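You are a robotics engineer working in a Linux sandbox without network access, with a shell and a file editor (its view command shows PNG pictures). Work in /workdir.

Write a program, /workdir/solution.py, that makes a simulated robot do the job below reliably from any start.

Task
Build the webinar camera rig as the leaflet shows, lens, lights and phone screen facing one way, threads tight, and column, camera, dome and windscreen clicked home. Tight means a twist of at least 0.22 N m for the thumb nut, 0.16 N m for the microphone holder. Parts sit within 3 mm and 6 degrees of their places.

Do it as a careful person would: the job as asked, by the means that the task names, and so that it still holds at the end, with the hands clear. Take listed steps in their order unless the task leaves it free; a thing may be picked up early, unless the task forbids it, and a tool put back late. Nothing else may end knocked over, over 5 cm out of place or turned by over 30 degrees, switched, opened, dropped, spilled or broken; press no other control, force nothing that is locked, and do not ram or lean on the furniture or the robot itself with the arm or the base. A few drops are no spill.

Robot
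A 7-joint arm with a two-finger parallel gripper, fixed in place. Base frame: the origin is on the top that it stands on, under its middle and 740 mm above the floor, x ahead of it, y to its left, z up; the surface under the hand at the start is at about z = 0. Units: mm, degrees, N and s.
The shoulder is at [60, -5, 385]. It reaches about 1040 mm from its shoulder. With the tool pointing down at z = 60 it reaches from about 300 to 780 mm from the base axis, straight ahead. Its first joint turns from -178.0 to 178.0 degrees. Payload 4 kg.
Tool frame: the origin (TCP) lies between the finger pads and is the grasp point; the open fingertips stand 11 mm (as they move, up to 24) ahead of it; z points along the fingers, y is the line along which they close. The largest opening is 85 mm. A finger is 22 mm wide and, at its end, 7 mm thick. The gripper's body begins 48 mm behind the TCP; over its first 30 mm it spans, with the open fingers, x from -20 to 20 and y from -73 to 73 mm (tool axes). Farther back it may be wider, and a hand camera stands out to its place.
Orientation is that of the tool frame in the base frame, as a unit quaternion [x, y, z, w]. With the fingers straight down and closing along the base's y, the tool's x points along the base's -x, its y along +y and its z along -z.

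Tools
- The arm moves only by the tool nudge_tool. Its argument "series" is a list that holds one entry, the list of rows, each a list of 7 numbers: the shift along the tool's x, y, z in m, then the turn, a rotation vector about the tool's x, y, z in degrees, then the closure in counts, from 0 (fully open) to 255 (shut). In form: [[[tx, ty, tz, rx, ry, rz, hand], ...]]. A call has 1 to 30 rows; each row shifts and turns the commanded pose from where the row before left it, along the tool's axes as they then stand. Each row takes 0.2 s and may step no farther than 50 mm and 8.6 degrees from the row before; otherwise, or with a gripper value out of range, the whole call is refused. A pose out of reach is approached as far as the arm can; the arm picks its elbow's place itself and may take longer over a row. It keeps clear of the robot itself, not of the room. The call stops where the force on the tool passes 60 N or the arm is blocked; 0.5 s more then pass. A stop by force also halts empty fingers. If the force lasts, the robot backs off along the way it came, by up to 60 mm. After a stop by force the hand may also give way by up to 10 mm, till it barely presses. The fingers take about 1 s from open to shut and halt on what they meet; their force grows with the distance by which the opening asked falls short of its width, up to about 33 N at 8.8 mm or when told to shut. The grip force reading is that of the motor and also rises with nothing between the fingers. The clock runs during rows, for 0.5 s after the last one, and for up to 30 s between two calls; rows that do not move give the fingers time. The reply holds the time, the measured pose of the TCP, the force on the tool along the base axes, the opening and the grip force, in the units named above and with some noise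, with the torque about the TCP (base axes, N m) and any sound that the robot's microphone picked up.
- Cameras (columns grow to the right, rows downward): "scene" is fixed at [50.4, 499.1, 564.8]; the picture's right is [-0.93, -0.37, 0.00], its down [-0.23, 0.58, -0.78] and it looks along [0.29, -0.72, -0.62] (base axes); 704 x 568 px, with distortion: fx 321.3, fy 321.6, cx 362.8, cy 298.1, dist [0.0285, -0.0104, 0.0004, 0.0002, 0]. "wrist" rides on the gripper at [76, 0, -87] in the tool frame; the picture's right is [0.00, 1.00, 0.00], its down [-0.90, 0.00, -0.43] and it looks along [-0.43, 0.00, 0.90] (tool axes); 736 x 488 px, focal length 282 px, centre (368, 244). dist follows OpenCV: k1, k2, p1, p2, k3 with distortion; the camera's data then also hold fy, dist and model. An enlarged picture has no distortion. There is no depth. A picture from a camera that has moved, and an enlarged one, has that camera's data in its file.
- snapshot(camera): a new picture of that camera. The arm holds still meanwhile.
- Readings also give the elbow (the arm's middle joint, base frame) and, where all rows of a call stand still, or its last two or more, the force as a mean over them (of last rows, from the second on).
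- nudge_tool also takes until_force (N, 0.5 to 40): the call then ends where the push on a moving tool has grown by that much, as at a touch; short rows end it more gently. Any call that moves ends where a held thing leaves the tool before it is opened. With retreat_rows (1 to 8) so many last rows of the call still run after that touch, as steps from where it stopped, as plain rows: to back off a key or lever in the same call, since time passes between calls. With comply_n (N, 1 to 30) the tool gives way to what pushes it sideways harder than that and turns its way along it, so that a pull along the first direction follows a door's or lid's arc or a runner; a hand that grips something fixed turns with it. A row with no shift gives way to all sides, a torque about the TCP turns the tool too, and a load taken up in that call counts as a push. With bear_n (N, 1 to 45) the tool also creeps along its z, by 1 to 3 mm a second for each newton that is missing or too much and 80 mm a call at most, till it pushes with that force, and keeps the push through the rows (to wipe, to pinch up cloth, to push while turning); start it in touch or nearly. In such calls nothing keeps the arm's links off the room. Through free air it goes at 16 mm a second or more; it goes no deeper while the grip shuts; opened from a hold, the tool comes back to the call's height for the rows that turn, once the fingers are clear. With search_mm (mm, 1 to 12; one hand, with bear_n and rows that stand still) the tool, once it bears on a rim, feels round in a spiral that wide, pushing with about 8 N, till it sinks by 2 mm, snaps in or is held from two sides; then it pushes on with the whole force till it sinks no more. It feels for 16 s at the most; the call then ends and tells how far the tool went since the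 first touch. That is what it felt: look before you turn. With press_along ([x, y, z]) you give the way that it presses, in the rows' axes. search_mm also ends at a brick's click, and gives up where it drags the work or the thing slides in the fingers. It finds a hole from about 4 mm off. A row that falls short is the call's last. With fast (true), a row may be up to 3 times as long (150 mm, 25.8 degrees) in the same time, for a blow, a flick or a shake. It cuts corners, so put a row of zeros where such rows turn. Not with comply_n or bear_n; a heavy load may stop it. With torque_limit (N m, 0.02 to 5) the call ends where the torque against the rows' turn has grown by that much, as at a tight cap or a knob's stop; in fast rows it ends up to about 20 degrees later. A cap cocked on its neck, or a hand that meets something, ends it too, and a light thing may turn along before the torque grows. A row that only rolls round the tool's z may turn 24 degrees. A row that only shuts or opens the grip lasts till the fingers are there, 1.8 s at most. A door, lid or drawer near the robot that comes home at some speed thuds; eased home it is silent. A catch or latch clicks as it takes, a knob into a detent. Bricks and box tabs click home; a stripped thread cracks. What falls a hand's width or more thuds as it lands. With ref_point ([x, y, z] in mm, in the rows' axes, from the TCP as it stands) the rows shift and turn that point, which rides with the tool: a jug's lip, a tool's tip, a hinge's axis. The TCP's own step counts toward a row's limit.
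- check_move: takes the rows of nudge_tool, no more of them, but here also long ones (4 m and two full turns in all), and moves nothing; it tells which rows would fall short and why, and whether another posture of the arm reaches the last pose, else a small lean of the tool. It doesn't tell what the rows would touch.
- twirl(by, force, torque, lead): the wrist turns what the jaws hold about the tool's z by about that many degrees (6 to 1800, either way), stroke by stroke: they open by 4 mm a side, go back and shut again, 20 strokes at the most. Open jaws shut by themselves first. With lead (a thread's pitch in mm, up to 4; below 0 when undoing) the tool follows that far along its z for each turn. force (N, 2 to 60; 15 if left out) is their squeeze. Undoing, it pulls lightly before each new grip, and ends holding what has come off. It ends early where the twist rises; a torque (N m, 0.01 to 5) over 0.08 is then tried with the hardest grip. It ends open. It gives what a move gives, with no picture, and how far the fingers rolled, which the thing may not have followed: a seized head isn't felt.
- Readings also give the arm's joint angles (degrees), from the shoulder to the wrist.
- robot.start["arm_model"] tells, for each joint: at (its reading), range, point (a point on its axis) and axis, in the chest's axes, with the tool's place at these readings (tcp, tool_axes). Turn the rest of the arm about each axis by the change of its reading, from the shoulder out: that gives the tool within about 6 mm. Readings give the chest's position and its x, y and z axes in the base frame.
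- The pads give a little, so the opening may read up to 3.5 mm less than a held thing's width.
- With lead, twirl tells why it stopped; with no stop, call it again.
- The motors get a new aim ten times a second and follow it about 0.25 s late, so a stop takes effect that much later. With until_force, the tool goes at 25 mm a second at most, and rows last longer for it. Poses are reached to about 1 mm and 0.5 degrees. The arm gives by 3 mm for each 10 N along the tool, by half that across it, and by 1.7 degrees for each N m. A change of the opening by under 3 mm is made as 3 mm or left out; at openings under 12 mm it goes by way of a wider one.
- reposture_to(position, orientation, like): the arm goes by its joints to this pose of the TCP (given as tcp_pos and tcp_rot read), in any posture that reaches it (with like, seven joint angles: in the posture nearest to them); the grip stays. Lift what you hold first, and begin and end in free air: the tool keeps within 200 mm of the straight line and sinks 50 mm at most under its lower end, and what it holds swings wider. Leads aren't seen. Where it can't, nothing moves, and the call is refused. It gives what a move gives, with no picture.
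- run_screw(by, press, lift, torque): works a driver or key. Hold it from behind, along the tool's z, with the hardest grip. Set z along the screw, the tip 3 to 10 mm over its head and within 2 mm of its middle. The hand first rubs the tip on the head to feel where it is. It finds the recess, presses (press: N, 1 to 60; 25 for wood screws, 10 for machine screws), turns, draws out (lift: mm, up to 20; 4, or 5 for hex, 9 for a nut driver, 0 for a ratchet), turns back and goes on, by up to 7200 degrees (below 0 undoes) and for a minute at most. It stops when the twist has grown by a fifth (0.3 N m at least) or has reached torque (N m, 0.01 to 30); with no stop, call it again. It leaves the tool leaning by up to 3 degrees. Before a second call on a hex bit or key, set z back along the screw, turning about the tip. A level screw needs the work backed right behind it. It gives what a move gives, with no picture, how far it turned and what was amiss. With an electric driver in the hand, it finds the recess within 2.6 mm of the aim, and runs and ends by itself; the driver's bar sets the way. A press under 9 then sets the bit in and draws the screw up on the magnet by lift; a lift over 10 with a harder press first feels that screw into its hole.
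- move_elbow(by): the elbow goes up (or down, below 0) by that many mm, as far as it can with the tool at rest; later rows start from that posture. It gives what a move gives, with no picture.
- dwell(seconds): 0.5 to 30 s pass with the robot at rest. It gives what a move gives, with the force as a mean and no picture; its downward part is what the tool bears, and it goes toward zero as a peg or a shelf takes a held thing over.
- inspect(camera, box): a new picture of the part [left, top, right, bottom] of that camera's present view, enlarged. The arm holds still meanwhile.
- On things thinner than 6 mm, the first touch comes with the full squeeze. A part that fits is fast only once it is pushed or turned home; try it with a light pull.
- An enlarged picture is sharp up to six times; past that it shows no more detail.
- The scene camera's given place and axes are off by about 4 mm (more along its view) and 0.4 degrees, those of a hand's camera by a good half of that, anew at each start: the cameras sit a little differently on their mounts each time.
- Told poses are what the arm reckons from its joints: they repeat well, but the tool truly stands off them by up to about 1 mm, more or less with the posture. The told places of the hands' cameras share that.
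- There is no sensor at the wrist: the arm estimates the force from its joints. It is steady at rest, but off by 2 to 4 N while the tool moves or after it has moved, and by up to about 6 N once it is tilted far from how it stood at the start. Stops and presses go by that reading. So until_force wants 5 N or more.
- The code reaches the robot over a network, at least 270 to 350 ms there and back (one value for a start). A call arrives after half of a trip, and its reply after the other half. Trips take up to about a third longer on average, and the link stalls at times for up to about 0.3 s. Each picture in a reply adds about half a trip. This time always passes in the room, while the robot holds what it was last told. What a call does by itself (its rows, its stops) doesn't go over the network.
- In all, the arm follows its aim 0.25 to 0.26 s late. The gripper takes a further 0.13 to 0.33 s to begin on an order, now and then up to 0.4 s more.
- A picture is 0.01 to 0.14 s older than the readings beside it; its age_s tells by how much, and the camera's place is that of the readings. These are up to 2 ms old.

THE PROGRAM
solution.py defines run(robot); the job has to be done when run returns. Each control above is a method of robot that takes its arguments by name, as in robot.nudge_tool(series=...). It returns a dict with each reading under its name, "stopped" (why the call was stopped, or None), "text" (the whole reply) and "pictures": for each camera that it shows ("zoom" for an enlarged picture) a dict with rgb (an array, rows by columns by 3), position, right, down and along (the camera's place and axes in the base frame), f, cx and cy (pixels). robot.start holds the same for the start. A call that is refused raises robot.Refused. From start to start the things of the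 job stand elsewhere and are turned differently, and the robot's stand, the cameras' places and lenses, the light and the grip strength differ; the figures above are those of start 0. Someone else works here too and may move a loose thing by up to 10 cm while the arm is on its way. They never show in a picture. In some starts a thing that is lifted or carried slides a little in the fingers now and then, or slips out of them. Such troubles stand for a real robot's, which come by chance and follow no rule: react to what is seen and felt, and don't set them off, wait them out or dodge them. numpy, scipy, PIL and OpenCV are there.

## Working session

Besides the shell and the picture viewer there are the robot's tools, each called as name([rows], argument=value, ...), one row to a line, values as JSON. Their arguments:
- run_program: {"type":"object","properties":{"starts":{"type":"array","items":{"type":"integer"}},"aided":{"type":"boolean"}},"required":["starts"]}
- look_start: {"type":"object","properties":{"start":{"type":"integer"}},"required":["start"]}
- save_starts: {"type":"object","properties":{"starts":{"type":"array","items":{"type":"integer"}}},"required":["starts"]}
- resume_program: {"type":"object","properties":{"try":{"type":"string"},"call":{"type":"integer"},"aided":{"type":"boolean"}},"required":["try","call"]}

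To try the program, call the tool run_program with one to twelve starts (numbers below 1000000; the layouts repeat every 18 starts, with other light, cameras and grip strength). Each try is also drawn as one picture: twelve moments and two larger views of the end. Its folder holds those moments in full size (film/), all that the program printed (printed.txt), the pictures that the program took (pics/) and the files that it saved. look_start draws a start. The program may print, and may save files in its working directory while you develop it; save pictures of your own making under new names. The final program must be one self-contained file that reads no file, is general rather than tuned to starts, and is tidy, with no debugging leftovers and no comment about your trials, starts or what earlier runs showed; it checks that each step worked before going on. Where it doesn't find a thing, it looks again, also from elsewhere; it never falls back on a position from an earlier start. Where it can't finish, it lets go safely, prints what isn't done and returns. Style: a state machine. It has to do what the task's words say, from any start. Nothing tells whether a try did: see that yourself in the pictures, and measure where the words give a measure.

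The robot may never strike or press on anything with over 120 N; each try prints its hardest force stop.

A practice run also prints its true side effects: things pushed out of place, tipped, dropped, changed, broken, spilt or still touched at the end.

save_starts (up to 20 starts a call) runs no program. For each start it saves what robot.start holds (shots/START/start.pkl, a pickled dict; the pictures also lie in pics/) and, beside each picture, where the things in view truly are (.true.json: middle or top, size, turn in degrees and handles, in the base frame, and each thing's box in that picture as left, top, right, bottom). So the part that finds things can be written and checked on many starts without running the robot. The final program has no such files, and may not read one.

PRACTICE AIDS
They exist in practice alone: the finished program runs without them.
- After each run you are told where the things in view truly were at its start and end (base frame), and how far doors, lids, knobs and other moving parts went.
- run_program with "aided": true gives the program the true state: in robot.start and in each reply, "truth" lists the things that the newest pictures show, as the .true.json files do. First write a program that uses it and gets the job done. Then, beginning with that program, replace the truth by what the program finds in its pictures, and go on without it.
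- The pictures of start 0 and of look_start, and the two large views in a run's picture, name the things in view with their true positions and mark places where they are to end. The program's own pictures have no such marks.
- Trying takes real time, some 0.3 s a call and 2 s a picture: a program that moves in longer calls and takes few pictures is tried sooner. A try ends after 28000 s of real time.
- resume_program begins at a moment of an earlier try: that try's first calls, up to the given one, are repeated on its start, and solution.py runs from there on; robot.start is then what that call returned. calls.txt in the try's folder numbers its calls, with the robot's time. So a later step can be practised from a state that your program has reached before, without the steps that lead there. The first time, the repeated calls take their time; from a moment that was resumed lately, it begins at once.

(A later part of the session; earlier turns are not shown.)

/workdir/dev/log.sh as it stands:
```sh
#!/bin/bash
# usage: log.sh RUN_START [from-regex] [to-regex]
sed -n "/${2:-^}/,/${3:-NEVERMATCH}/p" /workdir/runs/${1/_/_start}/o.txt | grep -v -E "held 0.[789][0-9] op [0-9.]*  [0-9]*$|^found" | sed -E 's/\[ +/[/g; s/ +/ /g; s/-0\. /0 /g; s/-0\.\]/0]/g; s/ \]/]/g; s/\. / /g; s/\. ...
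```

run_program(starts=[102,103,104,105,106,107])

```text
start 102: the program ran to its end; ended at 357 s after 146 calls; force stops 0; side effects: none; picture: runs/057_start102/film.png
truly, at the start (base frame, mm): crossbar middle [507.0, 310.0, 29.0], turned 90.0 degrees; thick washer middle [510.0, 120.0, 19.0], turned 90.0 degrees; video light middle [388.0, 531.0, 31.0], turned -7.0 degrees; diffuser middle [515.0, 520.0, 41.0], turned 90.0 degrees; video light middle [373.0, 619.0, 20.0], turned 0.0 degrees; diffuser middle [515.0, 630.0, 41.0], turned 90.0 degrees; pencil microphone middle [532.0, -71.0, 52.0], turned -114.0 degrees; phone cradle middle [328.0, 526.0, 25.0], turned 90.0 degrees; pink phone middle [310.0, 630.0, 75.0], turned 90.0 degrees; square column middle [284.0, 63.0, 23.0], turned -19.0 degrees; thumb nut middle [461.0, -19.0, 17.0], turned -169.0 degrees; small camera middle [417.0, 100.0, 37.0], turned 90.0 degrees; signal dome middle [334.0, -122.0, 9.0], turned -83.0 degrees; microphone holder middle [441.0, 36.0, 28.0], turned -164.0 degrees; foam windscreen middle [476.0, -99.0, 29.0], turned -166.0 degrees; rig leaflet middle [88.0, 383.0, 133.0], turned 90.0 degrees
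truly, at the end (base frame, mm): crossbar middle [507.0, 310.0, 29.0], turned 90.0 degrees; thick washer middle [510.0, 120.0, 19.0], turned 90.0 degrees; video light middle [388.0, 531.0, 31.0], turned -7.0 degrees; diffuser middle [515.0, 520.0, 41.0], turned 90.0 degrees; video light middle [373.0, 619.0, 20.0], turned 0.0 degrees; diffuser middle [515.0, 630.0, 41.0], turned 90.0 degrees; pencil microphone middle [390.0, 226.0, 84.0], turned -124.0 degrees; phone cradle middle [328.0, 526.0, 25.0], turned 90.0 degrees; pink phone middle [310.0, 630.0, 75.0], turned 90.0 degrees; square column middle [284.0, 63.0, 23.0], turned -19.0 degrees; thumb nut middle [461.0, -19.0, 17.0], turned -169.0 degrees; small camera middle [417.0, 100.0, 37.0], turned 90.0 degrees; signal dome middle [334.0, -122.0, 9.0], turned -83.0 degrees; microphone holder middle [390.0, 225.0, 44.0], turned -139.0 degrees; foam windscreen middle [390.0, 226.0, 123.0], turned 121.0 degrees; rig leaflet middle [88.0, 383.0, 133.0], turned 90.0 degrees
The rig is built.

start 103: the program ran to its end; ended at 436 s after 187 calls; force stops 0; side effects: none; picture: runs/057_start103/film.png
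truly, at the start (base frame, mm): crossbar middle [390.0, 507.0, 29.0], turned -180.0 degrees; thick washer middle [580.0, 510.0, 19.0], turned -180.0 degrees; video light middle [-31.0, 471.0, 19.0], turned -152.0 degrees; diffuser middle [180.0, 515.0, 41.0], turned -180.0 degrees; video light middle [136.0, 371.0, 20.0], turned -12.0 degrees; diffuser middle [70.0, 515.0, 41.0], turned -180.0 degrees; pencil microphone middle [594.0, 470.0, 52.0], turned -178.0 degrees; phone cradle middle [180.0, 310.0, 25.0], turned -180.0 degrees; pink phone middle [70.0, 310.0, 75.0], turned -180.0 degrees; square column middle [613.0, 235.0, 23.0], turned 3.0 degrees; thumb nut middle [811.0, 455.0, 10.0], turned -177.0 degrees; small camera middle [669.0, 522.0, 36.0], turned 6.0 degrees; signal dome middle [641.0, 289.0, 17.0], turned 122.0 degrees; microphone holder middle [727.0, 376.0, 28.0], turned -66.0 degrees; foam windscreen middle [598.0, 575.0, 25.0], turned -12.0 degrees; rig leaflet middle [388.0, 81.0, 133.0], turned -179.0 degrees
truly, at the end (base frame, mm): crossbar middle [390.0, 507.0, 29.0], turned 180.0 degrees; thick washer middle [580.0, 510.0, 19.0], turned 180.0 degrees; video light middle [-31.0, 471.0, 19.0], turned -152.0 degrees; diffuser middle [180.0, 515.0, 41.0], turned 180.0 degrees; video light middle [136.0, 371.0, 20.0], turned -13.0 degrees; diffuser middle [70.0, 515.0, 41.0], turned 180.0 degrees; pencil microphone middle [475.0, 390.0, 84.0], turned -147.0 degrees; phone cradle middle [180.0, 310.0, 25.0], turned 180.0 degrees; pink phone middle [70.0, 310.0, 75.0], turned 180.0 degrees; square column middle [613.0, 235.0, 23.0], turned 3.0 degrees; thumb nut middle [811.0, 455.0, 10.0], turned -177.0 degrees; small camera middle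 [669.0, 522.0, 36.0], turned 6.0 degrees; signal dome middle [641.0, 289.0, 17.0], turned 122.0 degrees; microphone holder middle [475.0, 390.0, 44.0], turned -74.0 degrees; foam windscreen middle [475.0, 390.0, 123.0], turned -65.0 degrees; rig leaflet middle [388.0, 81.0, 133.0], turned -179.0 degrees
windscreen: the part is stuck
The rig is built.

start 104: the program ran to its end; ended at 338 s after 136 calls; force stops 0; side effects: none; picture: runs/057_start104/film.png
truly, at the start (base frame, mm): crossbar middle [340.0, 457.0, 29.0], turned 180.0 degrees; thick washer middle [530.0, 460.0, 19.0], turned 180.0 degrees; video light middle [103.0, 391.0, 33.0], turned 155.0 degrees; diffuser middle [130.0, 465.0, 41.0], turned 180.0 degrees; video light middle [-27.0, 318.0, 20.0], turned 34.0 degrees; diffuser middle [20.0, 465.0, 41.0], turned 180.0 degrees; pencil microphone middle [683.0, 235.0, 52.0], turned -18.0 degrees; phone cradle middle [130.0, 260.0, 25.0], turned 180.0 degrees; pink phone middle [20.0, 260.0, 75.0], turned 180.0 degrees; square column middle [649.0, 376.0, 23.0], turned -8.0 degrees; thumb nut middle [587.0, 264.0, 17.0], turned 149.0 degrees; small camera middle [688.0, 492.0, 36.0], turned 103.0 degrees; signal dome middle [745.0, 427.0, 17.0], turned -149.0 degrees; microphone holder middle [600.0, 189.0, 28.0], turned 16.0 degrees; foam windscreen middle [768.0, 262.0, 24.0], turned -21.0 degrees; rig base middle [340.0, 300.0, 26.0], turned 180.0 degrees
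truly, at the end (base frame, mm): crossbar middle [340.0, 457.0, 29.0], turned 180.0 degrees; thick washer middle [530.0, 460.0, 19.0], turned 180.0 degrees; video light middle [103.0, 392.0, 33.0], turned 155.0 degrees; diffuser middle [130.0, 465.0, 41.0], turned 180.0 degrees; video light middle [-27.0, 318.0, 20.0], turned 34.0 degrees; diffuser middle [20.0, 465.0, 41.0], turned 180.0 degrees; pencil microphone middle [425.0, 340.0, 84.0], turned -176.0 degrees; phone cradle middle [130.0, 260.0, 25.0], turned 180.0 degrees; pink phone middle [20.0, 260.0, 75.0], turned 180.0 degrees; square column middle [649.0, 376.0, 23.0], turned -8.0 degrees; thumb nut middle [587.0, 264.0, 17.0], turned 149.0 degrees; small camera middle [688.0, 492.0, 36.0], turned 103.0 degrees; signal dome middle [745.0, 427.0, 17.0], turned -149.0 degrees; microphone holder middle [425.0, 340.0, 44.0], turned -6.0 degrees; foam windscreen middle [425.0, 340.0, 123.0], turned 70.0 degrees; rig base middle [340.0, 300.0, 26.0], turned -180.0 degrees
The rig is built.

start 105: the program ran to its end; ended at 434 s after 172 calls; force stops 0; side effects: none; picture: runs/057_start105/film.png
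truly, at the start (base frame, mm): crossbar middle [390.0, 507.0, 29.0], turned 180.0 degrees; thick washer middle [580.0, 510.0, 19.0], turned 180.0 degrees; video light middle [173.0, 456.0, 33.0], turned 111.0 degrees; diffuser middle [180.0, 515.0, 41.0], turned 180.0 degrees; video light middle [86.0, 367.0, 20.0], turned -80.0 degrees; diffuser middle [70.0, 515.0, 41.0], turned 180.0 degrees; pencil microphone middle [814.0, 424.0, 44.0], turned -121.0 degrees; phone cradle middle [200.0, 597.0, 12.0], turned 172.0 degrees; pink phone middle [70.0, 310.0, 75.0], turned 180.0 degrees; square column middle [565.0, 334.0, 23.0], turned 81.0 degrees; thumb nut middle [578.0, 255.0, 17.0], turned 87.0 degrees; small camera middle [770.0, 333.0, 36.0], turned -21.0 degrees; signal dome middle [597.0, 437.0, 17.0], turned 179.0 degrees; microphone holder middle [668.0, 375.0, 28.0], turned -35.0 degrees; foam windscreen middle [837.0, 537.0, 18.0], turned -92.0 degrees; rig parts board middle [390.0, 395.0, 15.0], turned 180.0 degrees
truly, at the end (base frame, mm): crossbar middle [390.0, 507.0, 29.0], turned 180.0 degrees; thick washer middle [580.0, 510.0, 19.0], turned 180.0 degrees; video light middle [173.0, 457.0, 32.0], turned 111.0 degrees; diffuser middle [180.0, 515.0, 41.0], turned 180.0 degrees; video light middle [86.0, 367.0, 20.0], turned -80.0 degrees; diffuser middle [70.0, 515.0, 41.0], turned 180.0 degrees; pencil microphone middle [475.0, 390.0, 84.0], turned -152.0 degrees; phone cradle middle [200.0, 597.0, 12.0], turned 172.0 degrees; pink phone middle [70.0, 310.0, 75.0], turned 180.0 degrees; square column middle [565.0, 334.0, 23.0], turned 81.0 degrees; thumb nut middle [578.0, 255.0, 17.0], turned 87.0 degrees; small camera middle [770.0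, 333.0, 36.0], turned -21.0 degrees; signal dome middle [595.0, 437.0, 17.0], turned 179.0 degrees; microphone holder middle [475.0, 390.0, 44.0], turned -70.0 degrees; foam windscreen middle [475.0, 390.0, 123.0], turned -167.0 degrees; rig parts board middle [390.0, 395.0, 15.0], turned 180.0 degrees
The rig is built.

start 106: the program ran to its end; ended at 403 s after 165 calls; force stops 0; side effects: none; picture: runs/057_start106/film.png
truly, at the start (base frame, mm): crossbar middle [390.0, 457.0, 29.0], turned 180.0 degrees; thick washer middle [580.0, 460.0, 19.0], turned 180.0 degrees; video light middle [165.0, 329.0, 42.0], turned 55.0 degrees; diffuser middle [180.0, 465.0, 41.0], turned 180.0 degrees; video light middle [151.0, 409.0, 20.0], turned 177.0 degrees; diffuser middle [70.0, 465.0, 41.0], turned 180.0 degrees; pencil microphone middle [486.0, 181.0, 52.0], turned 28.0 degrees; phone cradle middle [180.0, 260.0, 25.0], turned 180.0 degrees; pink phone middle [70.0, 260.0, 75.0], turned 180.0 degrees; square column middle [716.0, 178.0, 18.0], turned 138.0 degrees; thumb nut middle [749.0, 231.0, 17.0], turned 137.0 degrees; small camera middle [647.0, 403.0, 36.0], turned -113.0 degrees; signal dome middle [526.0, 186.0, 17.0], turned 172.0 degrees; microphone holder middle [736.0, 485.0, 28.0], turned 89.0 degrees; foam windscreen middle [753.0, 326.0, 29.0], turned -5.0 degrees; rig leaflet middle [368.0, 51.0, 133.0], turned -179.0 degrees
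truly, at the end (base frame, mm): crossbar middle [390.0, 457.0, 29.0], turned 180.0 degrees; thick washer middle [580.0, 460.0, 19.0], turned 180.0 degrees; video light middle [165.0, 329.0, 42.0], turned 55.0 degrees; diffuser middle [180.0, 465.0, 41.0], turned 180.0 degrees; video light middle [151.0, 409.0, 20.0], turned 177.0 degrees; diffuser middle [70.0, 465.0, 41.0], turned 180.0 degrees; pencil microphone middle [476.0, 339.0, 84.0], turned -113.0 degrees; phone cradle middle [180.0, 260.0, 25.0], turned 180.0 degrees; pink phone middle [70.0, 260.0, 75.0], turned 180.0 degrees; square column middle [717.0, 178.0, 18.0], turned 138.0 degrees; thumb nut middle [749.0, 231.0, 17.0], turned 137.0 degrees; small camera middle [647.0, 403.0, 36.0], turned -113.0 degrees; signal dome middle [526.0, 186.0, 17.0], turned 172.0 degrees; microphone holder middle [475.0, 339.0, 44.0], turned 120.0 degrees; foam windscreen middle [476.0, 339.0, 123.0], turned -24.0 degrees; rig leaflet middle [368.0, 51.0, 133.0], turned -179.0 degrees
The rig is built.

start 107: the program ran to its end; ended at 1718 s after 723 calls; force stops 0; side effects: none; picture: runs/057_start107/film.png
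truly, at the start (base frame, mm): crossbar middle [340.0, 457.0, 29.0], turned 180.0 degrees; thick washer middle [530.0, 460.0, 19.0], turned 180.0 degrees; video light middle [132.0, 307.0, 20.0], turned 151.0 degrees; diffuser middle [130.0, 465.0, 41.0], turned 180.0 degrees; video light middle [-70.0, 417.0, 20.0], turned -49.0 degrees; diffuser middle [20.0, 465.0, 41.0], turned 180.0 degrees; pencil microphone middle [642.0, 136.0, 11.0], turned 0.0 degrees; phone cradle middle [130.0, 260.0, 25.0], turned 180.0 degrees; pink phone middle [20.0, 260.0, 75.0], turned 180.0 degrees; square column middle [727.0, 502.0, 21.0], turned 0.0 degrees; thumb nut middle [600.0, 506.0, 17.0], turned -49.0 degrees; small camera middle [546.0, 318.0, 36.0], turned 2.0 degrees; signal dome middle [563.0, 217.0, 17.0], turned 144.0 degrees; microphone holder middle [609.0, 359.0, 28.0], turned 4.0 degrees; foam windscreen middle [650.0, 290.0, 29.0], turned -83.0 degrees; rig parts board middle [340.0, 345.0, 15.0], turned 180.0 degrees
truly, at the end (base frame, mm): crossbar middle [340.0, 457.0, 29.0], turned 180.0 degrees; thick washer middle [530.0, 460.0, 19.0], turned 180.0 degrees; video light middle [132.0, 308.0, 20.0], turned 151.0 degrees; diffuser middle [130.0, 466.0, 41.0], turned 180.0 degrees; video light middle [-72.0, 418.0, 20.0], turned -47.0 degrees; diffuser middle [20.0, 466.0, 41.0], turned 180.0 degrees; pencil microphone middle [371.0, 290.0, 35.0], turned -20.0 degrees; phone cradle middle [130.0, 260.0, 25.0], turned 180.0 degrees; pink phone middle [20.0, 261.0, 75.0], turned 180.0 degrees; square column middle [727.0, 503.0, 18.0], turned -28.0 degrees; thumb nut middle [600.0, 506.0, 17.0], turned -49.0 degrees; small camera middle [546.0,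 319.0, 36.0], turned 2.0 degrees; signal dome middle [563.0, 217.0, 17.0], turned 143.0 degrees; microphone holder middle [420.0, 354.0, 44.0], turned -36.0 degrees; foam windscreen middle [650.0, 291.0, 29.0], turned -83.0 degrees; rig parts board middle [340.0, 345.0, 15.0], turned 180.0 degrees
microphone: no clear way with the part
microphone: no place to put the part down
microphone: the arm fell short on its way (stopped in row 19: the arm was blocked (hand on something outside); the commanded pose is now the measured one)
microphone: the arm fell short on its way (stopped in row 1: the force on the tool changed by as much as was asked; the commanded pose now lies on the row's line, as far along as the tool got)
microphone: the arm fell short on its way (stopped in row 4: the force on the tool changed by as much as was asked; the commanded pose now lies on the row's line, as far along as the tool got)
microphone: the arm fell short on its way (stopped in row 1: the force on the tool changed by as much as was asked; the commanded pose now lies on the row's line, as far along as the tool got)
microphone: the part doesn't go in
microphone: the part doesn't go in
microphone: the part doesn't go in
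microphone: the part doesn't go in
microphone: the part doesn't go in
microphone: the part doesn't go in
microphone: the part doesn't go in
Not done: microphone, windscreen
```

```bash
cd /workdir; W=230 dev/log.sh 057_107 "== microphone call" | head -70; grep -h "^== " runs/057_*/o.txt | sed -E 's/base.*\] t/t/' | cut -c1-70 | tail -12
```

```text
== microphone call 72 base [0 0 0][0 0 0] t 229.90 cpu 74 real 677
 examine microphone 0.69 [-303 210 11] tilt 90 [0.1 0.4 0.1][0.1 -16.8 -0.2] [10 11]
 plan final 9.28 tilt 45>45 w 19.0 slack 7.0 at [16.3 0 85.8] cpu 89
 confirm True 0.80 [-0.1 0.1 -0.4][-0.4 0.3 0] 12
 held 0.64 op 18.50 [-0.6 0.3 -0.3][-0.3 -0.4 -0.3] 13
!! microphone: no clear way with the part
 held 0.65 op 18.50 14
!! microphone: no place to put the part down
 #91 [] t=361 h=165.7 F=[5.5 3.2 1.7] row 19: the arm was blocked (hand on something outside) 
!! microphone: the arm fell short on its way (stopped in row 19: the arm was blocked (hand on something outside); the commanded pose is now the measured one)
 held 0.62 op 18.50 15
 #94 [14] t=366 h=131.7 F=[3.1 0.7 -0.7] row 1: TOUCH 
!! microphone: the arm fell short on its way (stopped in row 1: the force on the tool changed by as much as was asked; the commanded pose now lies on the row's line as far along as the tool got)
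 held 0.63 op 18.50 16
 #97 [14] t=375 h=73.1 F=[2.0 0.6 0.3] row 4: TOUCH 
!! microphone: the arm fell short on its way (stopped in row 4: the force on the tool changed by as much as was asked; the commanded pose now lies on the row's line as far along as the tool got)
 held 0.68 op 18.50 17
 #100 [14] t=380 h=82.3 F=[0.6 -1.0 0.1] row 1: TOUCH 
!! microphone: the arm fell short on its way (stopped in row 1: the force on the tool changed by as much as was asked; the commanded pose now lies on the row's line as far along as the tool got)
 held 0.67 op 18.50 18
 held 0.65 op 18.50 19
 examine microphone 0.69 [87 -137 19] tilt 90 [0.8 -0.2 -1.2][8.8 -0.5 0] [20 21]
 LEAFLET moved [-77.6 -6.3 0][0 0.1 40.7]
 plan final 7.57 tilt 16>75 w 22.0 slack 7.0 at [-19.9 0 55.6] cpu 248
 confirm True 0.74 [-0.7 0 -0.2][0.6 -0.3 0.1] 22
 aligned: seat moved [-0.2 0 0] off [0.1 0.5 26.9][0 0.3 -0.1]
 #129 [7] t=437 h=24.3 F=[-0.5 1.7 3.4] row 4: TOUCH 
 #131 [9 3.5] t=457 h=24.2 F=[2.1 2.5 9.5] went: [-0.7 -2.4 -0.1] 
 NOT IN [-2.9 -1.7 27.5][0.5 1.2 -0.2] 
 aligned: seat moved [-0.6 0.4 0] off [0 -0.5 27.1][-0.2 -0.3 0.2]
 #150 [7] t=477 h=24.0 F=[-0.3 0.6 2.6] row 5: TOUCH 
 #152 [9 3.5] t=496 h=23.7 F=[3.4 0.5 9.1] went: [-0.7 -2.6 -0.2] 
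 NOT IN [-2.8 -1.2 27.3][0.7 1.2 0.4] 
 aligned: seat moved [-0.2 0.3 0] off [-0.2 1.1 27.9][0.3 0.1 0.2]
 #166 [7] t=512 h=23.9 F=[0.6 0.0 3.5] row 4: TOUCH 
 #168 [9 3.5] t=531 h=23.9 F=[0.2 -2.4 11.1] went: [-2.1 0.2 -0.4] 
 NOT IN [-3.1 3 26.5][1.1 1 0.9] 
 aligned: seat moved [0.2 -0.1 0] off [0.1 0.2 26.9][0 0.1 0]
 #180 [7] t=544 h=24.0 F=[-0.8 3.5 2.8] row 4: TOUCH 
 #182 [9 3.5] t=564 h=23.8 F=[3.1 1.3 8.5] went: [-1.0 -2.6 0.0] 
!! microphone: the part doesn't go in
 #193 [5] t=583 h=-0.7 F=[-0.5 1.4 1.4] row 8: TOUCH 
 examine microphone 0.71 [-216 -79 19] tilt 90 [0.1 -1.4 -0.6][70.3 122.7 0] [38 39]
 plan final 7.17 tilt 16>75 w 22.0 slack 7.0 at [20.1 0 55.6] cpu 261
 confirm True 0.76 [-0.2 0 0.1][0 0.9 0.1] 40
 aligned: seat moved [0.2 -0.1 0] off [0 0.4 26.9][0.3 0 0.2]
 #215 [7] t=626 h=24.8 F=[1.1 0.6 1.2] row 4: TOUCH 
 #217 [9 3.5] t=646 h=24.8 F=[0.3 1.9 9.5] went: [-1.0 -2.9 -0.2] 
 NOT IN [-3.1 -2.6 27.5][0.5 1.1 0.2] 
 aligned: seat moved [-0.2 0.4 0] off [-0.4 0 26.6][0 -0.1 0.2]
 #236 [7] t=666 h=24.6 F=[-0.6 0.8 1.7] row 4: TOUCH 
 #238 [9 3.5] t=686 h=24.3 F=[0.3 0.3 9.7] went: [-0.5 -2.9 -0.1] 
 NOT IN [-2.5 -2.2 27.1][0.4 0.5 0.4] 
 aligned: seat moved [-0.1 0.2 0] off [0.4 0.3 26.7][-0.2 0.2 -0.4]
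 #252 [7] t=701 h=24.8 F=[-0.5 0.7 3.6] row 4: TOUCH 
 #254 [9 3.5] t=721 h=24.6 F=[-2.9 -2.1 9.0] went: [-1.7 0.6 0.0] 
 NOT IN [-2.1 2.5 27.6][0.5 0.5 0.5] 
 aligned: seat moved [-0.2 0.2 0] off [-0.2 -0.1 27.5][0 0.1 -0.2]
 #267 [7] t=735 h=24.6 F=[-1.9 1.1 2.3] row 4: TOUCH 
 #269 [9 3.5] t=755 h=24.5 F=[-0.1 -2.2 7.9] went: [-2.3 0.6 -0.1] 
!! microphone: the part doesn't go in
 #280 [5] t=774 h=0.1 F=[0.8 -1.3 1.1] row 8: TOUCH 
 examine microphone 0.72 [-218 -80 19] tilt 90 [0.5 -0.9 -0.9][-8.6 -14.8 0] [56 57]
 plan final 7.00 tilt 30>60 w 22.0 slack 7.0 at [18 0 60.8] cpu 273
 confirm True 0.70 [-0.3 0.2 0.5][-0.7 -1.9 0.2] 58
 held 0.64 op 21.60 59
 aligned: seat moved [-0.3 -0.3 -0.1] off [0 -0.2 27.3][-0.1 -0.1 0]
 #300 [7] t=816 h=25.8 F=[1.1 0.6 1.9] row 3: TOUCH 
 #302 [9 3.5] t=835 h=25.0 F=[1.2 0.2 8.0] went: [-0.5 -3.1 -0.3] 
 held 0.69 op 21.60 61
== windscreen call 100 t 274.60 cpu 79 real 752 MB 449
== end call 135 t 332.80 cpu 84 real 897 MB 449
== microphone holder call 30 t 46.60 cpu 66 real 243 MB 454
== microphone call 75 t 243.10 cpu 73 real 692 MB 454
== windscreen call 107 t 294.40 cpu 82 real 809 MB 454
== end call 169 t 427.80 cpu 101 real 1124 MB 454
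== microphone holder call 53 t 112.80 cpu 77 real 375 MB 532
== microphone call 98 t 281.70 cpu 85 real 821 MB 532
== windscreen call 130 t 336.30 cpu 92 real 954 MB 532
== end call 164 t 393.70 cpu 98 real 1108 MB 532
== microphone holder call 29 t 40.80 cpu 67 real 235 MB 454
== microphone call 72 t 229.90 cpu 74 real 677 MB 454
```

View /workdir/runs/057_start107/film.png

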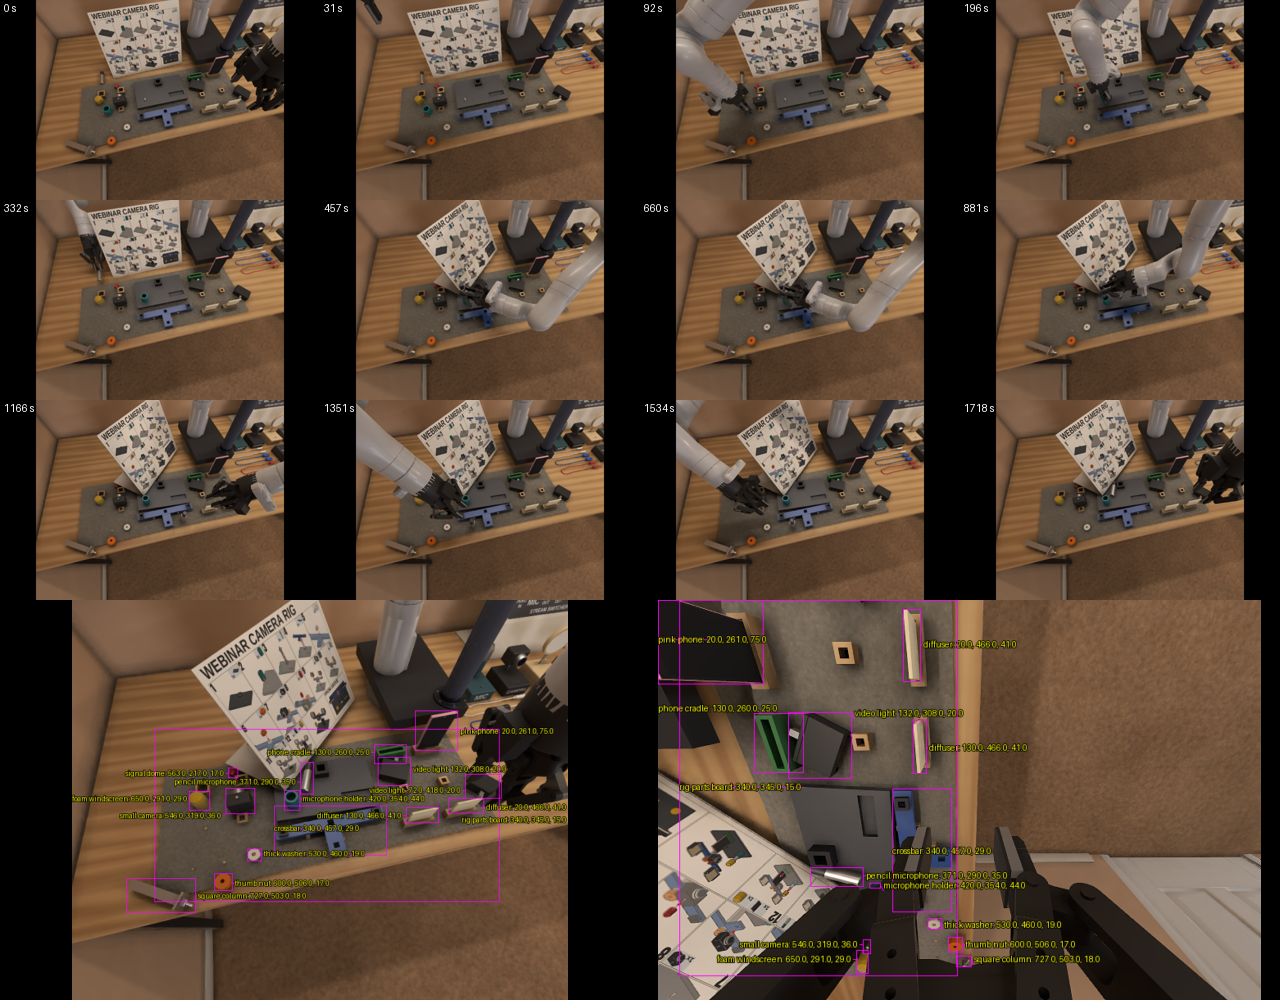

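```bash
cd /workdir && sed -n '80,104p' runs/057_start107/calls.txt | cut -c1-200; cat src/h_room.py; sed -n '/    def room/,/    def survey/p;/    def follow_leaflet/,/^$/p;/    def track/,/^$/p;/    def stray/,/^$/p;/    def examine/,/^$/p' src/k_bench.py; for r in runs/02[679]_*; do grep "^== " $r/o.txt | tail -1 | sed -E 's/base.*\] t/t/'; done
```

```text
80 259.5 s inspect
81 261.1 s nudge_tool
82 262.9 s nudge_tool
83 264.6 s nudge_tool
84 266.7 s nudge_tool
85 267.1 s inspect
86 299.1 s nudge_tool
87 299.6 s inspect
88 331.7 s nudge_tool
89 344.4 s nudge_tool
90 356.1 s nudge_tool
91 360.9 s nudge_tool
92 362.7 s nudge_tool
93 363.1 s inspect
94 366.1 s nudge_tool
95 367.9 s nudge_tool
96 368.4 s inspect
97 375.0 s nudge_tool
98 376.9 s nudge_tool
99 377.2 s inspect
100 380.2 s nudge_tool
101 382.0 s nudge_tool
102 382.4 s inspect
103 392.2 s nudge_tool
104 392.7 s inspect
# -------------------------------------------------------------- clearances

STAND = Shape(Box((-95, 125), (-135, 220), (0, 112), "robot"), rod(36, 112, 900, "robot").at(-55, 170),
              rod(50, 112, 330, "robot").at(60, 0), gap=14, skin_gap=14)
MAT_RIM = gather(MAT.pieces[0].edges(3))[0]
MAT_RIM = MAT_RIM[MAT_RIM[:, 2] == BOARD_TOP]


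@functools.lru_cache(200)
def hand_boxes(narrow, wide, sweep=0.0, padding=0.0):
    """The room that the hand takes at all openings in a range and on its way in, as middles and half sizes."""
    low = np.array([[box.low for box in finger_boxes(o) + BODY_BOXES] for o in (narrow, wide)]).min(0)
    high = np.array([[box.high for box in finger_boxes(o) + BODY_BOXES] for o in (narrow, wide)]).max(0)
    extra = padding * (high[:, 2:] < fingertip(wide) - 20)
    low, high = low - extra - sweep * Z, high + extra
    return (low + high) / 2, (high - low) / 2


def box_gaps(points, boxes):
    middles, halves = boxes
    return np.max(np.abs(points[:, None] - middles) - halves, -1)


class Room:
    """What stands in the arm's way: the desk, the board and clouds of points on all else."""

    def __init__(self, board, things):
        self.to_board = inverse(board)
        clouds = [apply(T, shape.cloud) for shape, T in things]
        self.fixed = np.vstack(clouds) if clouds else np.zeros((0, 3))
        self.cloud = np.vstack([self.fixed, STAND.cloud, apply(board, MAT_RIM)])
        self.tall = self.fixed[self.fixed[:, 2] > 70][::3]

    def ground(self, points, border=0.0):
        local = apply(self.to_board, points)
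        return BOARD_TOP * np.all(np.abs(local[..., :2]) < BOARD_HALF + border, -1)

    def room_gap(self, points, border=6.0):
        """How far points stay above the ground and within the space that belongs to the job."""
        local = apply(self.to_board, points)
        sideways = np.minimum(JOB_HALF_WIDTH - np.abs(local[..., 0]), JOB_BACK - local[..., 1])
        return np.minimum(points[..., 2] - self.ground(points, border), sideways).min(-1, initial=999)

    def near(self, points, margin):
        low, high = points.min(0) - margin, points.max(0) + margin
        cloud = self.cloud[self.cloud[:, 2] > low[2]]
        return cloud[np.all((cloud > low) & (cloud < high), 1)]

    def hand_gaps(self, tools, boxes):
        """The hand's height over the ground, for many tool poses at once."""
        return self.room_gap(apply(tools, (boxes[0][:, None] + boxes[1][:, None] * CORNERS).reshape(-1, 3)), 1)

    def hand_gap(self, tool, boxes, enough=20):
        corners = apply(tool, (boxes[0][:, None] + boxes[1][:, None] * CORNERS).reshape(-1, 3))
        local = apply(inverse(tool), self.near(corners, enough))
        local = local[(local[:, 2] < 25 + enough) & ((np.abs(local[:, 0]) < 20 + enough) | (local[:, 2] < enough - 83))]
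        return min(box_gaps(local, boxes).min(initial=enough), enough)

    def thing_gap(self, shape, T, enough=20):
        corners = apply(T, shape.box())
        local = apply(inverse(T), self.near(corners, enough))
        local = local[np.all((local > shape.low - enough) & (local < shape.high + enough), 1)]
        return min(shape.body.distance(local).min(initial=enough), enough)

    def arm_gap(self, joints):
        """How far the upper arm and the forearm stay from things; joints as Kinematics.forward gives them."""
        gap = self.room_gap(joints[[3]]) - 55
        for a, b in ((joints[1], joints[3]), (joints[3], joints[5])):
            share = np.clip((self.tall - a) @ (b - a) / ((b - a) @ (b - a)), 0, 1)
            gap = min(gap, np.linalg.norm(self.tall - a - share[:, None] * (b - a), axis=1).min(initial=999) - 55)
        return gap


    def room(self, *but):
        return Room(self.board, self.standing(*but))

    def relief(self, thing, level):
        """The relief of all else that reaches down to some height."""
        others = self.standing(self.leaflet, thing)
        return Relief(self.board, [(shape, T) for shape, T in others if apply(T, shape.box())[:, 2].min() < level])

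    def evidence(self, views, point):
        return [Evidence(v, mat_grey(v, self.board, self.cast), np.linalg.norm(v.eye - point)) for v in views]

    def go_and_look(self, room, points, distance, earlier=(), tiles=1):
        """A picture of the points from a side that is unlike the earlier ones."""
        floor = OVER_ALL_PARTS if any(t.pose is None for t in self.parts) else 0
        for farther, steepest in ((1, 50), (1.3, 65), (1.7, 65)):
            tools = choose_vantage(self.arm, room, points, farther * distance, [v.eye for v in earlier], steepest)
            for tool in itertools.islice(tools, 5):
                if self.arm.travel(tool, room, floor=floor):
                    return self.arm.photograph(points, tiles)
        raise NoWay("no place to look from")

    def look_over(self, zone, room):
        middle, half, distance, count = ZONES[zone]
        points, views = apply(self.board, np.r_[middle, 25] + CORNERS * np.r_[half, 25] * (0.88, 0.88, 1)), []
        for _ in range(count):
            views.append(self.go_and_look(room, points, distance, views, tiles=2))
        return views

    def scene(self):
        return straightened(self.arm.call("snapshot", camera="scene")["pictures"]["scene"])

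    def place_board(self):
        """Finds the board roughly, from where the hand is and if need be from around there."""
        arm, pictures, start = self.arm, self.arm.robot.start["pictures"], self.arm.tool
        views = [straightened(pictures["scene"]), View(pictures["wrist"], start, arm.opening, arm.mount)]
        for swivel in (25, -25, None):
            self.board, merit = find_board(views)
            if merit > 1.2:
                return
            if swivel:
                arm.straight(turn(Z, swivel) @ moved(start, 60 * Z))
                views = [self.scene(), arm.photograph()]
        raise Trouble("the board isn't to be seen")

    def survey(self):
    def follow_leaflet(self):
        shape, before = self.leaflet.shape, self.leaflet.pose
        evidence, joints = self.evidence([self.scene()], self.leaflet.middle), self.arm.kin.forward(self.arm.q)[1]
        for point in np.linspace(joints[[0, 1, 3, 5]], joints[[1, 3, 5, 6]], 8).reshape(-1, 3):
            evidence[0].explain(ARM_PIECE, shift(*point))
        T, merit = find_leaflet(evidence, before @ inverse(LEAFLET_LEAN), 105)
        far = np.linalg.norm(apply(T, shape.box()) - self.leaflet.frame(0), axis=1).max() > 25
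        if far and merit > max(0.8, scores(shape, before[None], evidence, 6)[0] + 0.25):
            self.leaflet.pose = T

    def examine(self, thing):
        """Looks at a loose part from two or three sides and fits it afresh; it counts as lost if it isn't there."""
        room, guess, frame, views = self.room(), thing.pose, thing.frame(22), []
        relief, middle, others = self.relief(thing, max(thing.middle[2], 40)), thing.middle, self.standing(thing)
        spots = middle + np.array(list(itertools.product(range(-20, 21, 4), range(-20, 21, 4), [0])))
        try:
            while len(views) < 3:
                views.append(self.go_and_look(room, frame, 190 + thing.shape.radius, views))
                if len(views) > 1:
                    evidence = self.evidence(views, middle)
                    self.explain(evidence, thing)
                    T, merit = search(thing.kind, evidence, relief, spots, [guess], others)
                    sure = merit > SEEN + 0.08 and right_way_round(thing.kind, T, evidence, others)[1]
                    if sure or merit < GLIMPSED:
                        break
            if merit > SEEN:
                thing.pose, thing.views = T, views
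        finally:
            if not thing.views:
                thing.lose()

    def track(things, view, point, *blockers):
        """The small shift with which a view shows things that hang together round a point."""
        group, prior = Group([(t.shape, t.pose) for t in things], point, 60), leeway([1, 1, 0.3], [0.1, 0.1, 0.4])
        return refine(group, np.eye(4), [view], (2.5, 1.5, 1, 0.7), prior, blockers=blockers)

    def stray(self, things):
        """The first of the rig's parts that a look at it from three sides doesn't show where it was put."""
        points, views = apply(self.base.pose, CORNERS * (150, 70, 100) + 115 * Z), []
        for _ in range(3):
            views.append(self.go_and_look(self.room(), points, 420, views, tiles=4))
        for thing in things:
            others = self.standing(thing)
            T = refine(thing.shape, thing.pose, views, (3, 2, 1, 0.7), leeway(1.5, 3), blockers=others)
            found = matches(thing.shape, T, views, others)
            if len(found) > 150 and found.mean() < GLIMPSED:
                return thing

== end call 602 t 1509.50 cpu 394 real 2576 MB 448
== end call 605 t 1447.70 cpu 297 real 2396 MB 451
== end call 628 t 1634.70 cpu 397 real 2636 MB 446
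== end call 584 t 1494.00 cpu 463 real 2561 MB 447
== end call 658 t 1481.80 cpu 321 real 2398 MB 461
== end call 654 t 1657.10 cpu 435 real 2750 MB 450
== end call 689 t 1495.10 cpu 226 real 2312 MB 534
== right light call 453 t 1350.90 cpu 628 real 2394 MB 437
== end call 569 t 1397.20 cpu 260 real 2290 MB 452
== end call 594 t 1366.40 cpu 272 real 2215 MB 448
== windscreen call 547 t 1328.50 cpu 241 real 2068 MB 460
== end call 657 t 1633.20 cpu 449 real 2740 MB 449
== end call 612 t 1357.30 cpu 227 real 2259 MB 453
== end call 644 t 1443.70 cpu 274 real 2406 MB 389
== end call 629 t 1456.30 cpu 329 real 2332 MB 465
== end call 591 t 1325.60 cpu 205 real 2068 MB 451
== end call 628 t 1400.30 cpu 264 real 2359 MB 446
== end call 969 t 2276.80 cpu 545 real 3613 MB 456
```

```bash
cd /workdir && cat tmp/y3.py; sed -n '/^class Site/,$p' src/l_grasps.py
```

```text
# dry run: plan, travel, take, carry, for stored states
__name__='x';exec(open('/workdir/tmp/d1.py').read())
import os
def mv(s,by): s.elb=getattr(s,'elb',0)+1;return s.rep_()
Fake.move_elbow=mv
def builder(run,st):
    n=int(run.split('_')[1])%18
    f=Fake(n);B=Builder(f);b=B.bench;things=[b.base,b.leaflet]+b.parts
    b.board,b.cast,e,L,rig,B.arm.closure=pickle.load(open(f'/workdir/runs/{run.replace("_","_start")}/state{st}.pkl','rb'))
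    for t,l in zip(things,L): t.pose,t.clicked,t.racked=l
    B.rig={k:things[i] for k,i in rig.items()};b.follow_leaflet=lambda:None
    return f,B
def dry(run,st,T=None):
    f,B=builder(run,st);arm=B.arm;B.choose();out=[]
    if B.step is None or B.part.pose is None: return
    if T is not None: B.part.pose=T
    gap=lambda:round(B.bench.room(B.part).arm_gap(arm.kin.forward(arm.q)[1]))
    for k in range(5):
        t0=time.process_time()
        try:
            r=B.plan()
            if r!=B.reach: out.append(r.__name__);break
            m,part=B.move,B.part;tool=m.start@m.grasp
            out.append(f"{'final' if m.final else 'haul' if m.askew else 'rest'} {m.cost:.1f} {time.process_time()-t0:.0f}s")
            arm.grip(m.width+2*m.slack)
            if not arm.travel(tool@BACK,B.bench.room(),[tool,moved(tool,LIFT*Z)]): out.append('NOWAY');part.shun(m);continue
            arm.enter(tool);out.append(gap());arm.grip(m.width);B.carrying(inverse(m.grasp));part.pose=None
            arm.straight(moved(arm.tool,LIFT*Z));B.carry();arm.straight(B.destination()@m.grasp);out.append(gap())
            part.pose=B.in_hand();B.carrying(None);arm.leave()
            if m.final or B.clearing: break
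        except Trouble as e: out.append('!!'+str(e));break
    print(run,st,B.step.name,out,'ELBOW'*getattr(f,'elb',0),flush=True)
if sys.argv[1]=='a':
    dry('027_66',299);dry('027_69',547,load_v('027_69',122)[1][0][1])
else:
    for run in sys.argv[1:]:
        for st in sorted(int(p.split('state')[-1][:-4]) for p in glob.glob(f'/workdir/runs/{run.replace("_","_start")}/state*.pkl')): dry(run,st)
class Site:
    """What it costs to have the hand on a part at some pose, and a rise above it, for each of its grasps."""

    def __init__(self, kind, T, rise, room, arm, slacks=SLACKS, askew=False):
        self.kind, self.T, self.rise, self.room, self.arm = kind, T, rise, room, arm
        self.reaches, self.slacks, self.known = reaches(kind, askew), slacks, {}
        self.points = room.near(T[None, :3, 3], 480)
        self.poses = T @ spins(kind)
        frames = np.array([r.frame @ pose(None, r.offsets[r.cost.argmin()]) for r in self.reaches])
        tools = self.poses @ frames[:, None]
        tilt = angle(tools[..., :3, 2], -Z)
        self.rough = np.full(tilt.shape, np.inf)
        fits = tilt < 96
        fits[fits] = self.room.hand_gaps(moved(tools[fits], 18 * Z), hand_boxes(0, 0)) > 0
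        if fits.any():
            self.rough[fits] = arm.kin.postures(moved(tools[fits], -6 * tools[fits][:, :3, 2]))[1].min(1)
        self.leaning = np.square(tilt / 55)
        self.rough += self.leaning
        self.least = self.rough.min(1)

    def costs(self, index):
        """For each grasp of a reach: the cost, and the spin and slack that have it."""
        if index not in self.known:
            count = len(self.reaches[index].spots)
            best, choice = np.full(count, np.inf), np.zeros((count, 2))
            for spin in np.argsort(self.rough[index]):
                if self.rough[index, spin] >= best.min() + 0.3:
                    break
                cost, slack = self.spin_costs(index, spin)
                choice[cost < best] = np.column_stack([np.full(count, spin), slack])[cost < best]
                best = np.minimum(best, cost)
            self.known[index] = best, choice
        return self.known[index]

    def bounds(self):
        """For each reach, the least that a grasp here can cost; exact for the better ones."""
        bounds, best = self.least + [reach.cost.min() for reach in self.reaches], np.inf
        for index in np.argsort(bounds):
            if bounds[index] >= best + 6:
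                break
            bounds[index] = np.min(self.reaches[index].cost + self.costs(index)[0])
            best = min(best, bounds[index])
        return bounds

    def spin_costs(self, index, spin):
        reach = self.reaches[index]
        frame = self.poses[spin] @ reach.frame
        tools = frame @ pose(None, reach.offsets)
        points, up = apply(inverse(frame), self.points), frame[2, :3]
        ahead = np.abs(points - self.rise / 2 * up - reach.offsets.mean(0) - (22, 0, -180)) - self.rise / 2 * np.abs(up)
        points = points[np.all(ahead < (92, 90, 215) + np.ptp(reach.offsets, axis=0) / 1.5, 1)]
        options = []
        for slack, extra in self.slacks:
            boxes = hand_boxes(reach.width, min(reach.width + 2 * slack, FULL_OPENING), sweep=STAND_OFF, padding=4)
            ground = self.room.hand_gaps(tools, boxes)
            gaps = reach.gaps(points, boxes, 8) if ground.max() > 1 else ground
            for share in (0.5, 1) if gaps.max() > 1 and up[2] > -0.99 else ():
                gaps = np.minimum(gaps, reach.gaps(points - share * self.rise * up, boxes, 8))
            cost = extra + 4 * np.square(1 - gaps / 8) + 2 * np.square(np.maximum(1 - ground / 4, 0))
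            options.append(np.where(np.minimum(gaps, ground) > 1, cost, np.inf))
            if gaps.min() > 5 or ground.max() <= 1:
                break
        cost, slack = np.min(options, 0), np.array(self.slacks)[np.argmin(options, 0), 0]
        fits = np.flatnonzero(np.isfinite(cost))
        if len(fits):
            tools = tools[fits]
            stations = np.concatenate([tools, moved(tools, (self.rise + 6) * Z), tools @ BACK])
            postures, strains = self.arm.kin.postures(stations)
            strains = strains.reshape(3, len(fits), -1).max(0)
            handiest = strains.min(1).argmin()
            for k in np.argsort(strains[handiest])[:np.isfinite(strains[handiest]).sum()]:
                if self.arm.stays_clear(self.room, postures[handiest, [k]], 10):
                    break
                strains[:, k] = np.inf
            cost[fits] += strains.min(1) + self.leaning[index, spin]
        return cost, slack


class Move:
    """One way to take a part at one site and bring it to another."""

    def __init__(self, cost, index, spot, start, end):
        reach = start.reaches[index]
        self.cost, self.index, self.width, self.final, self.askew = cost, index, reach.width, False, False
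        self.grasp = reach.frame @ pose(None, reach.offsets[spot])
        self.empty = reach.width / (4 if start.kind == FOAM else 2) - 1  # fingers that are closer hold nothing
        (first, self.slack), (last, self.end_slack) = start.costs(index)[1][spot], end.costs(index)[1][spot]
        self.start_spin, self.end_spin = spins(start.kind)[[int(first), int(last)]]
        self.start, self.end = start.poses[int(first)], end.poses[int(last)]


def best_move(start, end, limit=36.0, shunned=None):
    """The cheapest move between two sites, or None; `shunned` adds costs to some reaches."""
    own = [r.cost + (shunned or {}).get(k, 0) for k, r in enumerate(start.reaches)]
    bounds, best = start.least + end.least + [cost.min() for cost in own], None
    for index in np.argsort(bounds):
        if bounds[index] >= limit:
            break
        cost = own[index] + start.costs(index)[0]
        if cost.min() + end.least[index] < limit:
            cost = cost + end.costs(index)[0]
            if cost.min() < limit:
                limit, best = cost.min(), Move(cost.min(), index, cost.argmin(), start, end)
    return best


# For each kind, its directions that may point up when it is put down to be taken afresh.
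RESTS = {"holder": [Z, X], "column": tilts(86.3), "crossbar": [Z], "washer": [Z], "nut": [Z, X],
         "camera": [Z, -Y, X, -X], "dome": [Z, X], "light": [Y, -Y, X, -X], "diffuser": [Y], "cradle": [Z, Y],
         "microphone": [Z, X], "phone": [Y, -Y, Z], "windscreen": [Z, X]}


def centred(shape, turns):
    """The shape, turned so, with its middle over the origin and its lowest point at that height."""
    return moved(turns, -apply(turns, shape.middle[None])[:, 0] * (1, 1, 0) - apply(turns, shape.edge).min(1) * Z)


def rest_poses(shape, turns, relief, board):
    """For each of the turns, poses on level places that have room round them and lie within easy reach."""
    rough = (relief.high - relief.low > 1.5) | (relief.high > 26)
    flat, loose, low = (cv2.distanceTransform(np.uint8(mask), cv2.DIST_L2, 5) * relief.CELL
                        for mask in (~rough, relief.high < 26, relief.high < 60))
    spots = apply(board, list(itertools.product(range(-456, 441, 8), range(-136, 185, 8), [0])))
    spots[:, 2] = relief.under(spots[None], relief.low)[0]
    handy = np.square((np.linalg.norm(spots[:, :2], axis=1) - 540) / 130) + 1.5 * (np.abs(spots[:, 2] - BOARD_TOP) > 2)
    handy += 4 * np.square(np.maximum(1 - relief.under(spots[None], low)[0] / 170, 0))
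    for T in centred(shape, turns):
        points = spots[:, None] + apply(T, shape.edge[::len(shape.edge) // 40 + 1])
        level, room = relief.under(points, flat).min(1), relief.under(points, loose)
        cost = handy + np.square(ramp(level, 25, 0)) + 8 * np.mean(np.square(ramp(room, 50, 0)), 1)
        footprint, chosen = 4 * np.unique(np.round(apply(T, shape.cloud) * (0.25, 0.25, 0)), axis=0), []
        for spot in spots[level >= 5][np.argsort(cost[level >= 5])]:
            elsewhere = all(np.linalg.norm(spot - other) > 110 for other in chosen)
            if elsewhere and relief.under((spot + footprint)[None], flat).min() > 3:
                chosen.append(spot)
                yield moved(T, spot)
            if len(chosen) == 2:
                break


def best_relay(start, end, rests, limit, shunned):
    """The first move of the cheapest way by one rest, or None."""
    best, bounds = None, [(np.min(start.bounds + rest.least), np.min(end.bounds + rest.least)) for rest in rests]
    for k in np.argsort(np.sum(bounds, 1))[:25] if rests else ():
        first = sum(bounds[k]) < limit and best_move(start, rests[k], limit - bounds[k][1], shunned)
        second = first and best_move(rests[k], end, limit - first.cost)
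        if second:
            limit, best = first.cost + second.cost, first
    return best


def best_detour(start, end, rests, shunned):
    """The first move of the cheapest way by up to two rests; failing that, a move to the rest that is most upright."""
    def total(rest):
        costs = [move.cost + lasts[last].cost + 5 for last in handiest if (move := best_move(rest, last, 20))]
        costs += [lasts[rest].cost] if rest in lasts else []
        return firsts[rest].cost + min(costs, default=45 + angle(rest.T[:3, 2], Z) / 15)

    firsts = {rest: move for rest in rests if (move := best_move(start, rest, shunned=shunned))}
    lasts = {rest: move for rest in rests if firsts and (move := best_move(rest, end))}
    handiest = sorted(lasts, key=lambda rest: lasts[rest].cost)[:16]
    return firsts.get(min(firsts, key=total, default=None))


KEEP_FREE = Shape(Box(280, 180, (0, 90), "any"), gap=6, skin_gap=6)


class Planner:
    """Chooses the next move for a part that is to end on a seat, by way of a rest if need be.

    `coming` lists what will be built in before this part, as shapes and poses.
    """

    def __init__(self, arm, bench, part, step, seat, coming):
        self.arm, self.bench, self.part, self.step, self.goal, self.coming = arm, bench, part, step, seat, coming

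    def room(self, later=False, *ignored):
        return Room(self.bench.board, self.bench.standing(self.part, *ignored) + later * self.coming)

    def start(self, room, askew=False):
        return Site(self.part.kind, self.part.pose, LIFT, room, self.arm, askew=askew)

    def seat(self, room):
        step = self.step
        lowest = 0 if step.click else max(step.rest, 1)
        rise = step.depth + HOVER - lowest
        return Site(step.kind, moved(self.goal, lowest * Z), rise, room, self.arm, ((RELEASE, 0),))

    def rest_poses(self, turns):
        bench = self.bench
        things = bench.standing(self.part) + [(KEEP_FREE, bench.base.pose)] * bool(self.coming) + self.coming
        return list(rest_poses(self.part.shape, turns, Relief(bench.board, things), bench.board))

    def rests(self, turns, room, askew=False):
        return [Site(self.part.kind, T, REST_RISE, room, self.arm, askew=askew) for T in self.rest_poses(turns)]

    def perches(self, room):
        """Rests for a flat part on top of the rack's empty pockets, where the fingers can reach round it."""
        part = self.part
        if part.kind not in ("diffuser", "phone"):
            return []
        turns = centred(part.shape, self.bench.board @ self.lying())
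        tops = apply(self.bench.board, [(*at, BOARD_TOP + height) for at, _, _, height in POCKETS if height > 15])
        return [Site(part.kind, T, REST_RISE, room, self.arm) for top in tops for T in moved(turns, top)
                if room.thing_gap(part.shape, moved(T, 9 * Z)) > 8]

    def lying(self):
        return standings(RESTS[self.part.kind], 30, self.part.shape.round)

    def onward(self):
        room = self.room()
        start, end = self.start(room), self.seat(room)
        direct = best_move(start, end, shunned=self.part.shunned)
        if direct:
            direct.final = True
            if self.part.racked or direct.cost < end.bounds.min() + 7:
                return direct
        elif np.isinf(start.bounds.min() + end.bounds.min()):
            return None
        self.part.dead_ends.append(self.part.pose)
        return self.relay(start, end, self.rests(self.lying(), room) + self.perches(room), direct)

    def relay(self, start, end, rests, direct=None):
        """A move to a rest, if that is better than the direct one; never to where the part has been stranded before."""
        kind, shunned = self.part.kind, self.part.shunned
        rests = [rest for rest in rests if not any(alike(kind, rest.T, T) for T in self.part.dead_ends)]
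        move = best_relay(start, end, rests, direct.cost - 3 if direct else 40, shunned)
        return move or direct or best_detour(start, end, rests, shunned)

    def clear_away(self):
        """A move to a rest where the part is in nobody's way until its turn."""
        start, later = self.start(self.room()), self.room(later=True)
        if np.isfinite(start.bounds.min()):
            return self.relay(start, self.seat(later), self.rests(self.lying(), later))

    def haul(self):
        """A move that brings a part, lying as it does, to where there is more room."""
        start, best = self.start(self.room(), askew=True), None
        turns = turn(Z, np.arange(-60, 61, 30)) @ pose(self.part.pose[:3, :3])
        for rest in self.rests(turns, self.room(later=True), askew=True):
            best = best_move(start, rest, best.cost if best else 45) or best
        if best:
            best.askew = True
        return best

    def will_be_in_the_way(self):
        """Whether the part lies on the base, or where the rig will make it hard to take."""
        base = self.bench.base
        points = apply(inverse(base.pose) @ self.part.pose, self.part.shape.cloud)
        gap = np.max(np.abs(points[:, :2]) - base.shape.high[:2], 1).min()
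        if not 0 < gap < 70:
            return gap <= 0
        now, later = (self.start(self.room(later)).bounds.min() for later in (False, True))
        return later > now + 4

    def hindrance(self, others):
        """The one of the other parts that leaves the most room round this one or its seat, once it is gone."""
        def trouble(*ignored):
            room = self.room(False, *ignored)
            return sum(min(site.bounds.min(), 50) for site in (self.start(room), self.seat(room)))

        places = np.array([self.part.middle, self.goal[:3, 3]])
        near = [t for t in others if np.linalg.norm(places - t.middle, axis=1).min() < 170]
        troubles = [trouble(t) for t in near]
        if near and min(troubles) < trouble() - 3:
            return near[np.argmin(troubles)]

    def placings(self, held, poses, slack, extra=0.0):
        """Those of the poses at which the hand has room with the part as it is held, the handiest first."""
        arm, room, tools = self.arm, self.room(), poses @ inverse(held)
        width = round(2 * self.part.shape.high[0] if self.part.kind == FOAM else arm.opening)
        boxes = hand_boxes(width, min(width + 2 * slack, FULL_OPENING), sweep=STAND_OFF)
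        drops = np.maximum(1 - room.hand_gaps(tools, boxes), 0)
        postures, costs = arm.kin.postures(moved(tools, drops[:, None] * Z))
        costs = np.min(costs + np.abs(postures - arm.q).max(2) / 150, 1) + np.square(angle(tools[:, :3, 2], -Z) / 55)
        costs += drops / 2 + extra
        for k in np.argsort(costs)[:min(np.isfinite(costs).sum(), 60)]:
            if room.hand_gap(moved(tools[k], drops[k] * Z), boxes, 3) > 0.5:
                yield moved(poses[k], drops[k] * Z)

    def set_downs(self, held, slack):
        """Poses at which to be rid of the held part: where it lies firmly, or else with the fingers straight down."""
        firm = (np.reshape(self.rest_poses(self.lying()), (-1, 1, 4, 4)) @ spins(self.part.kind)).reshape(-1, 4, 4)
        hanging = turn(Z, np.arange(0, 360, 45)) @ turn(Y, 180) @ pose(held[:3, :3])
        anyhow = np.reshape(self.rest_poses(hanging), (-1, 4, 4))
        return self.placings(held, np.concatenate([firm, anyhow]), slack, np.repeat([0, 6], [len(firm), len(anyhow)]))
```

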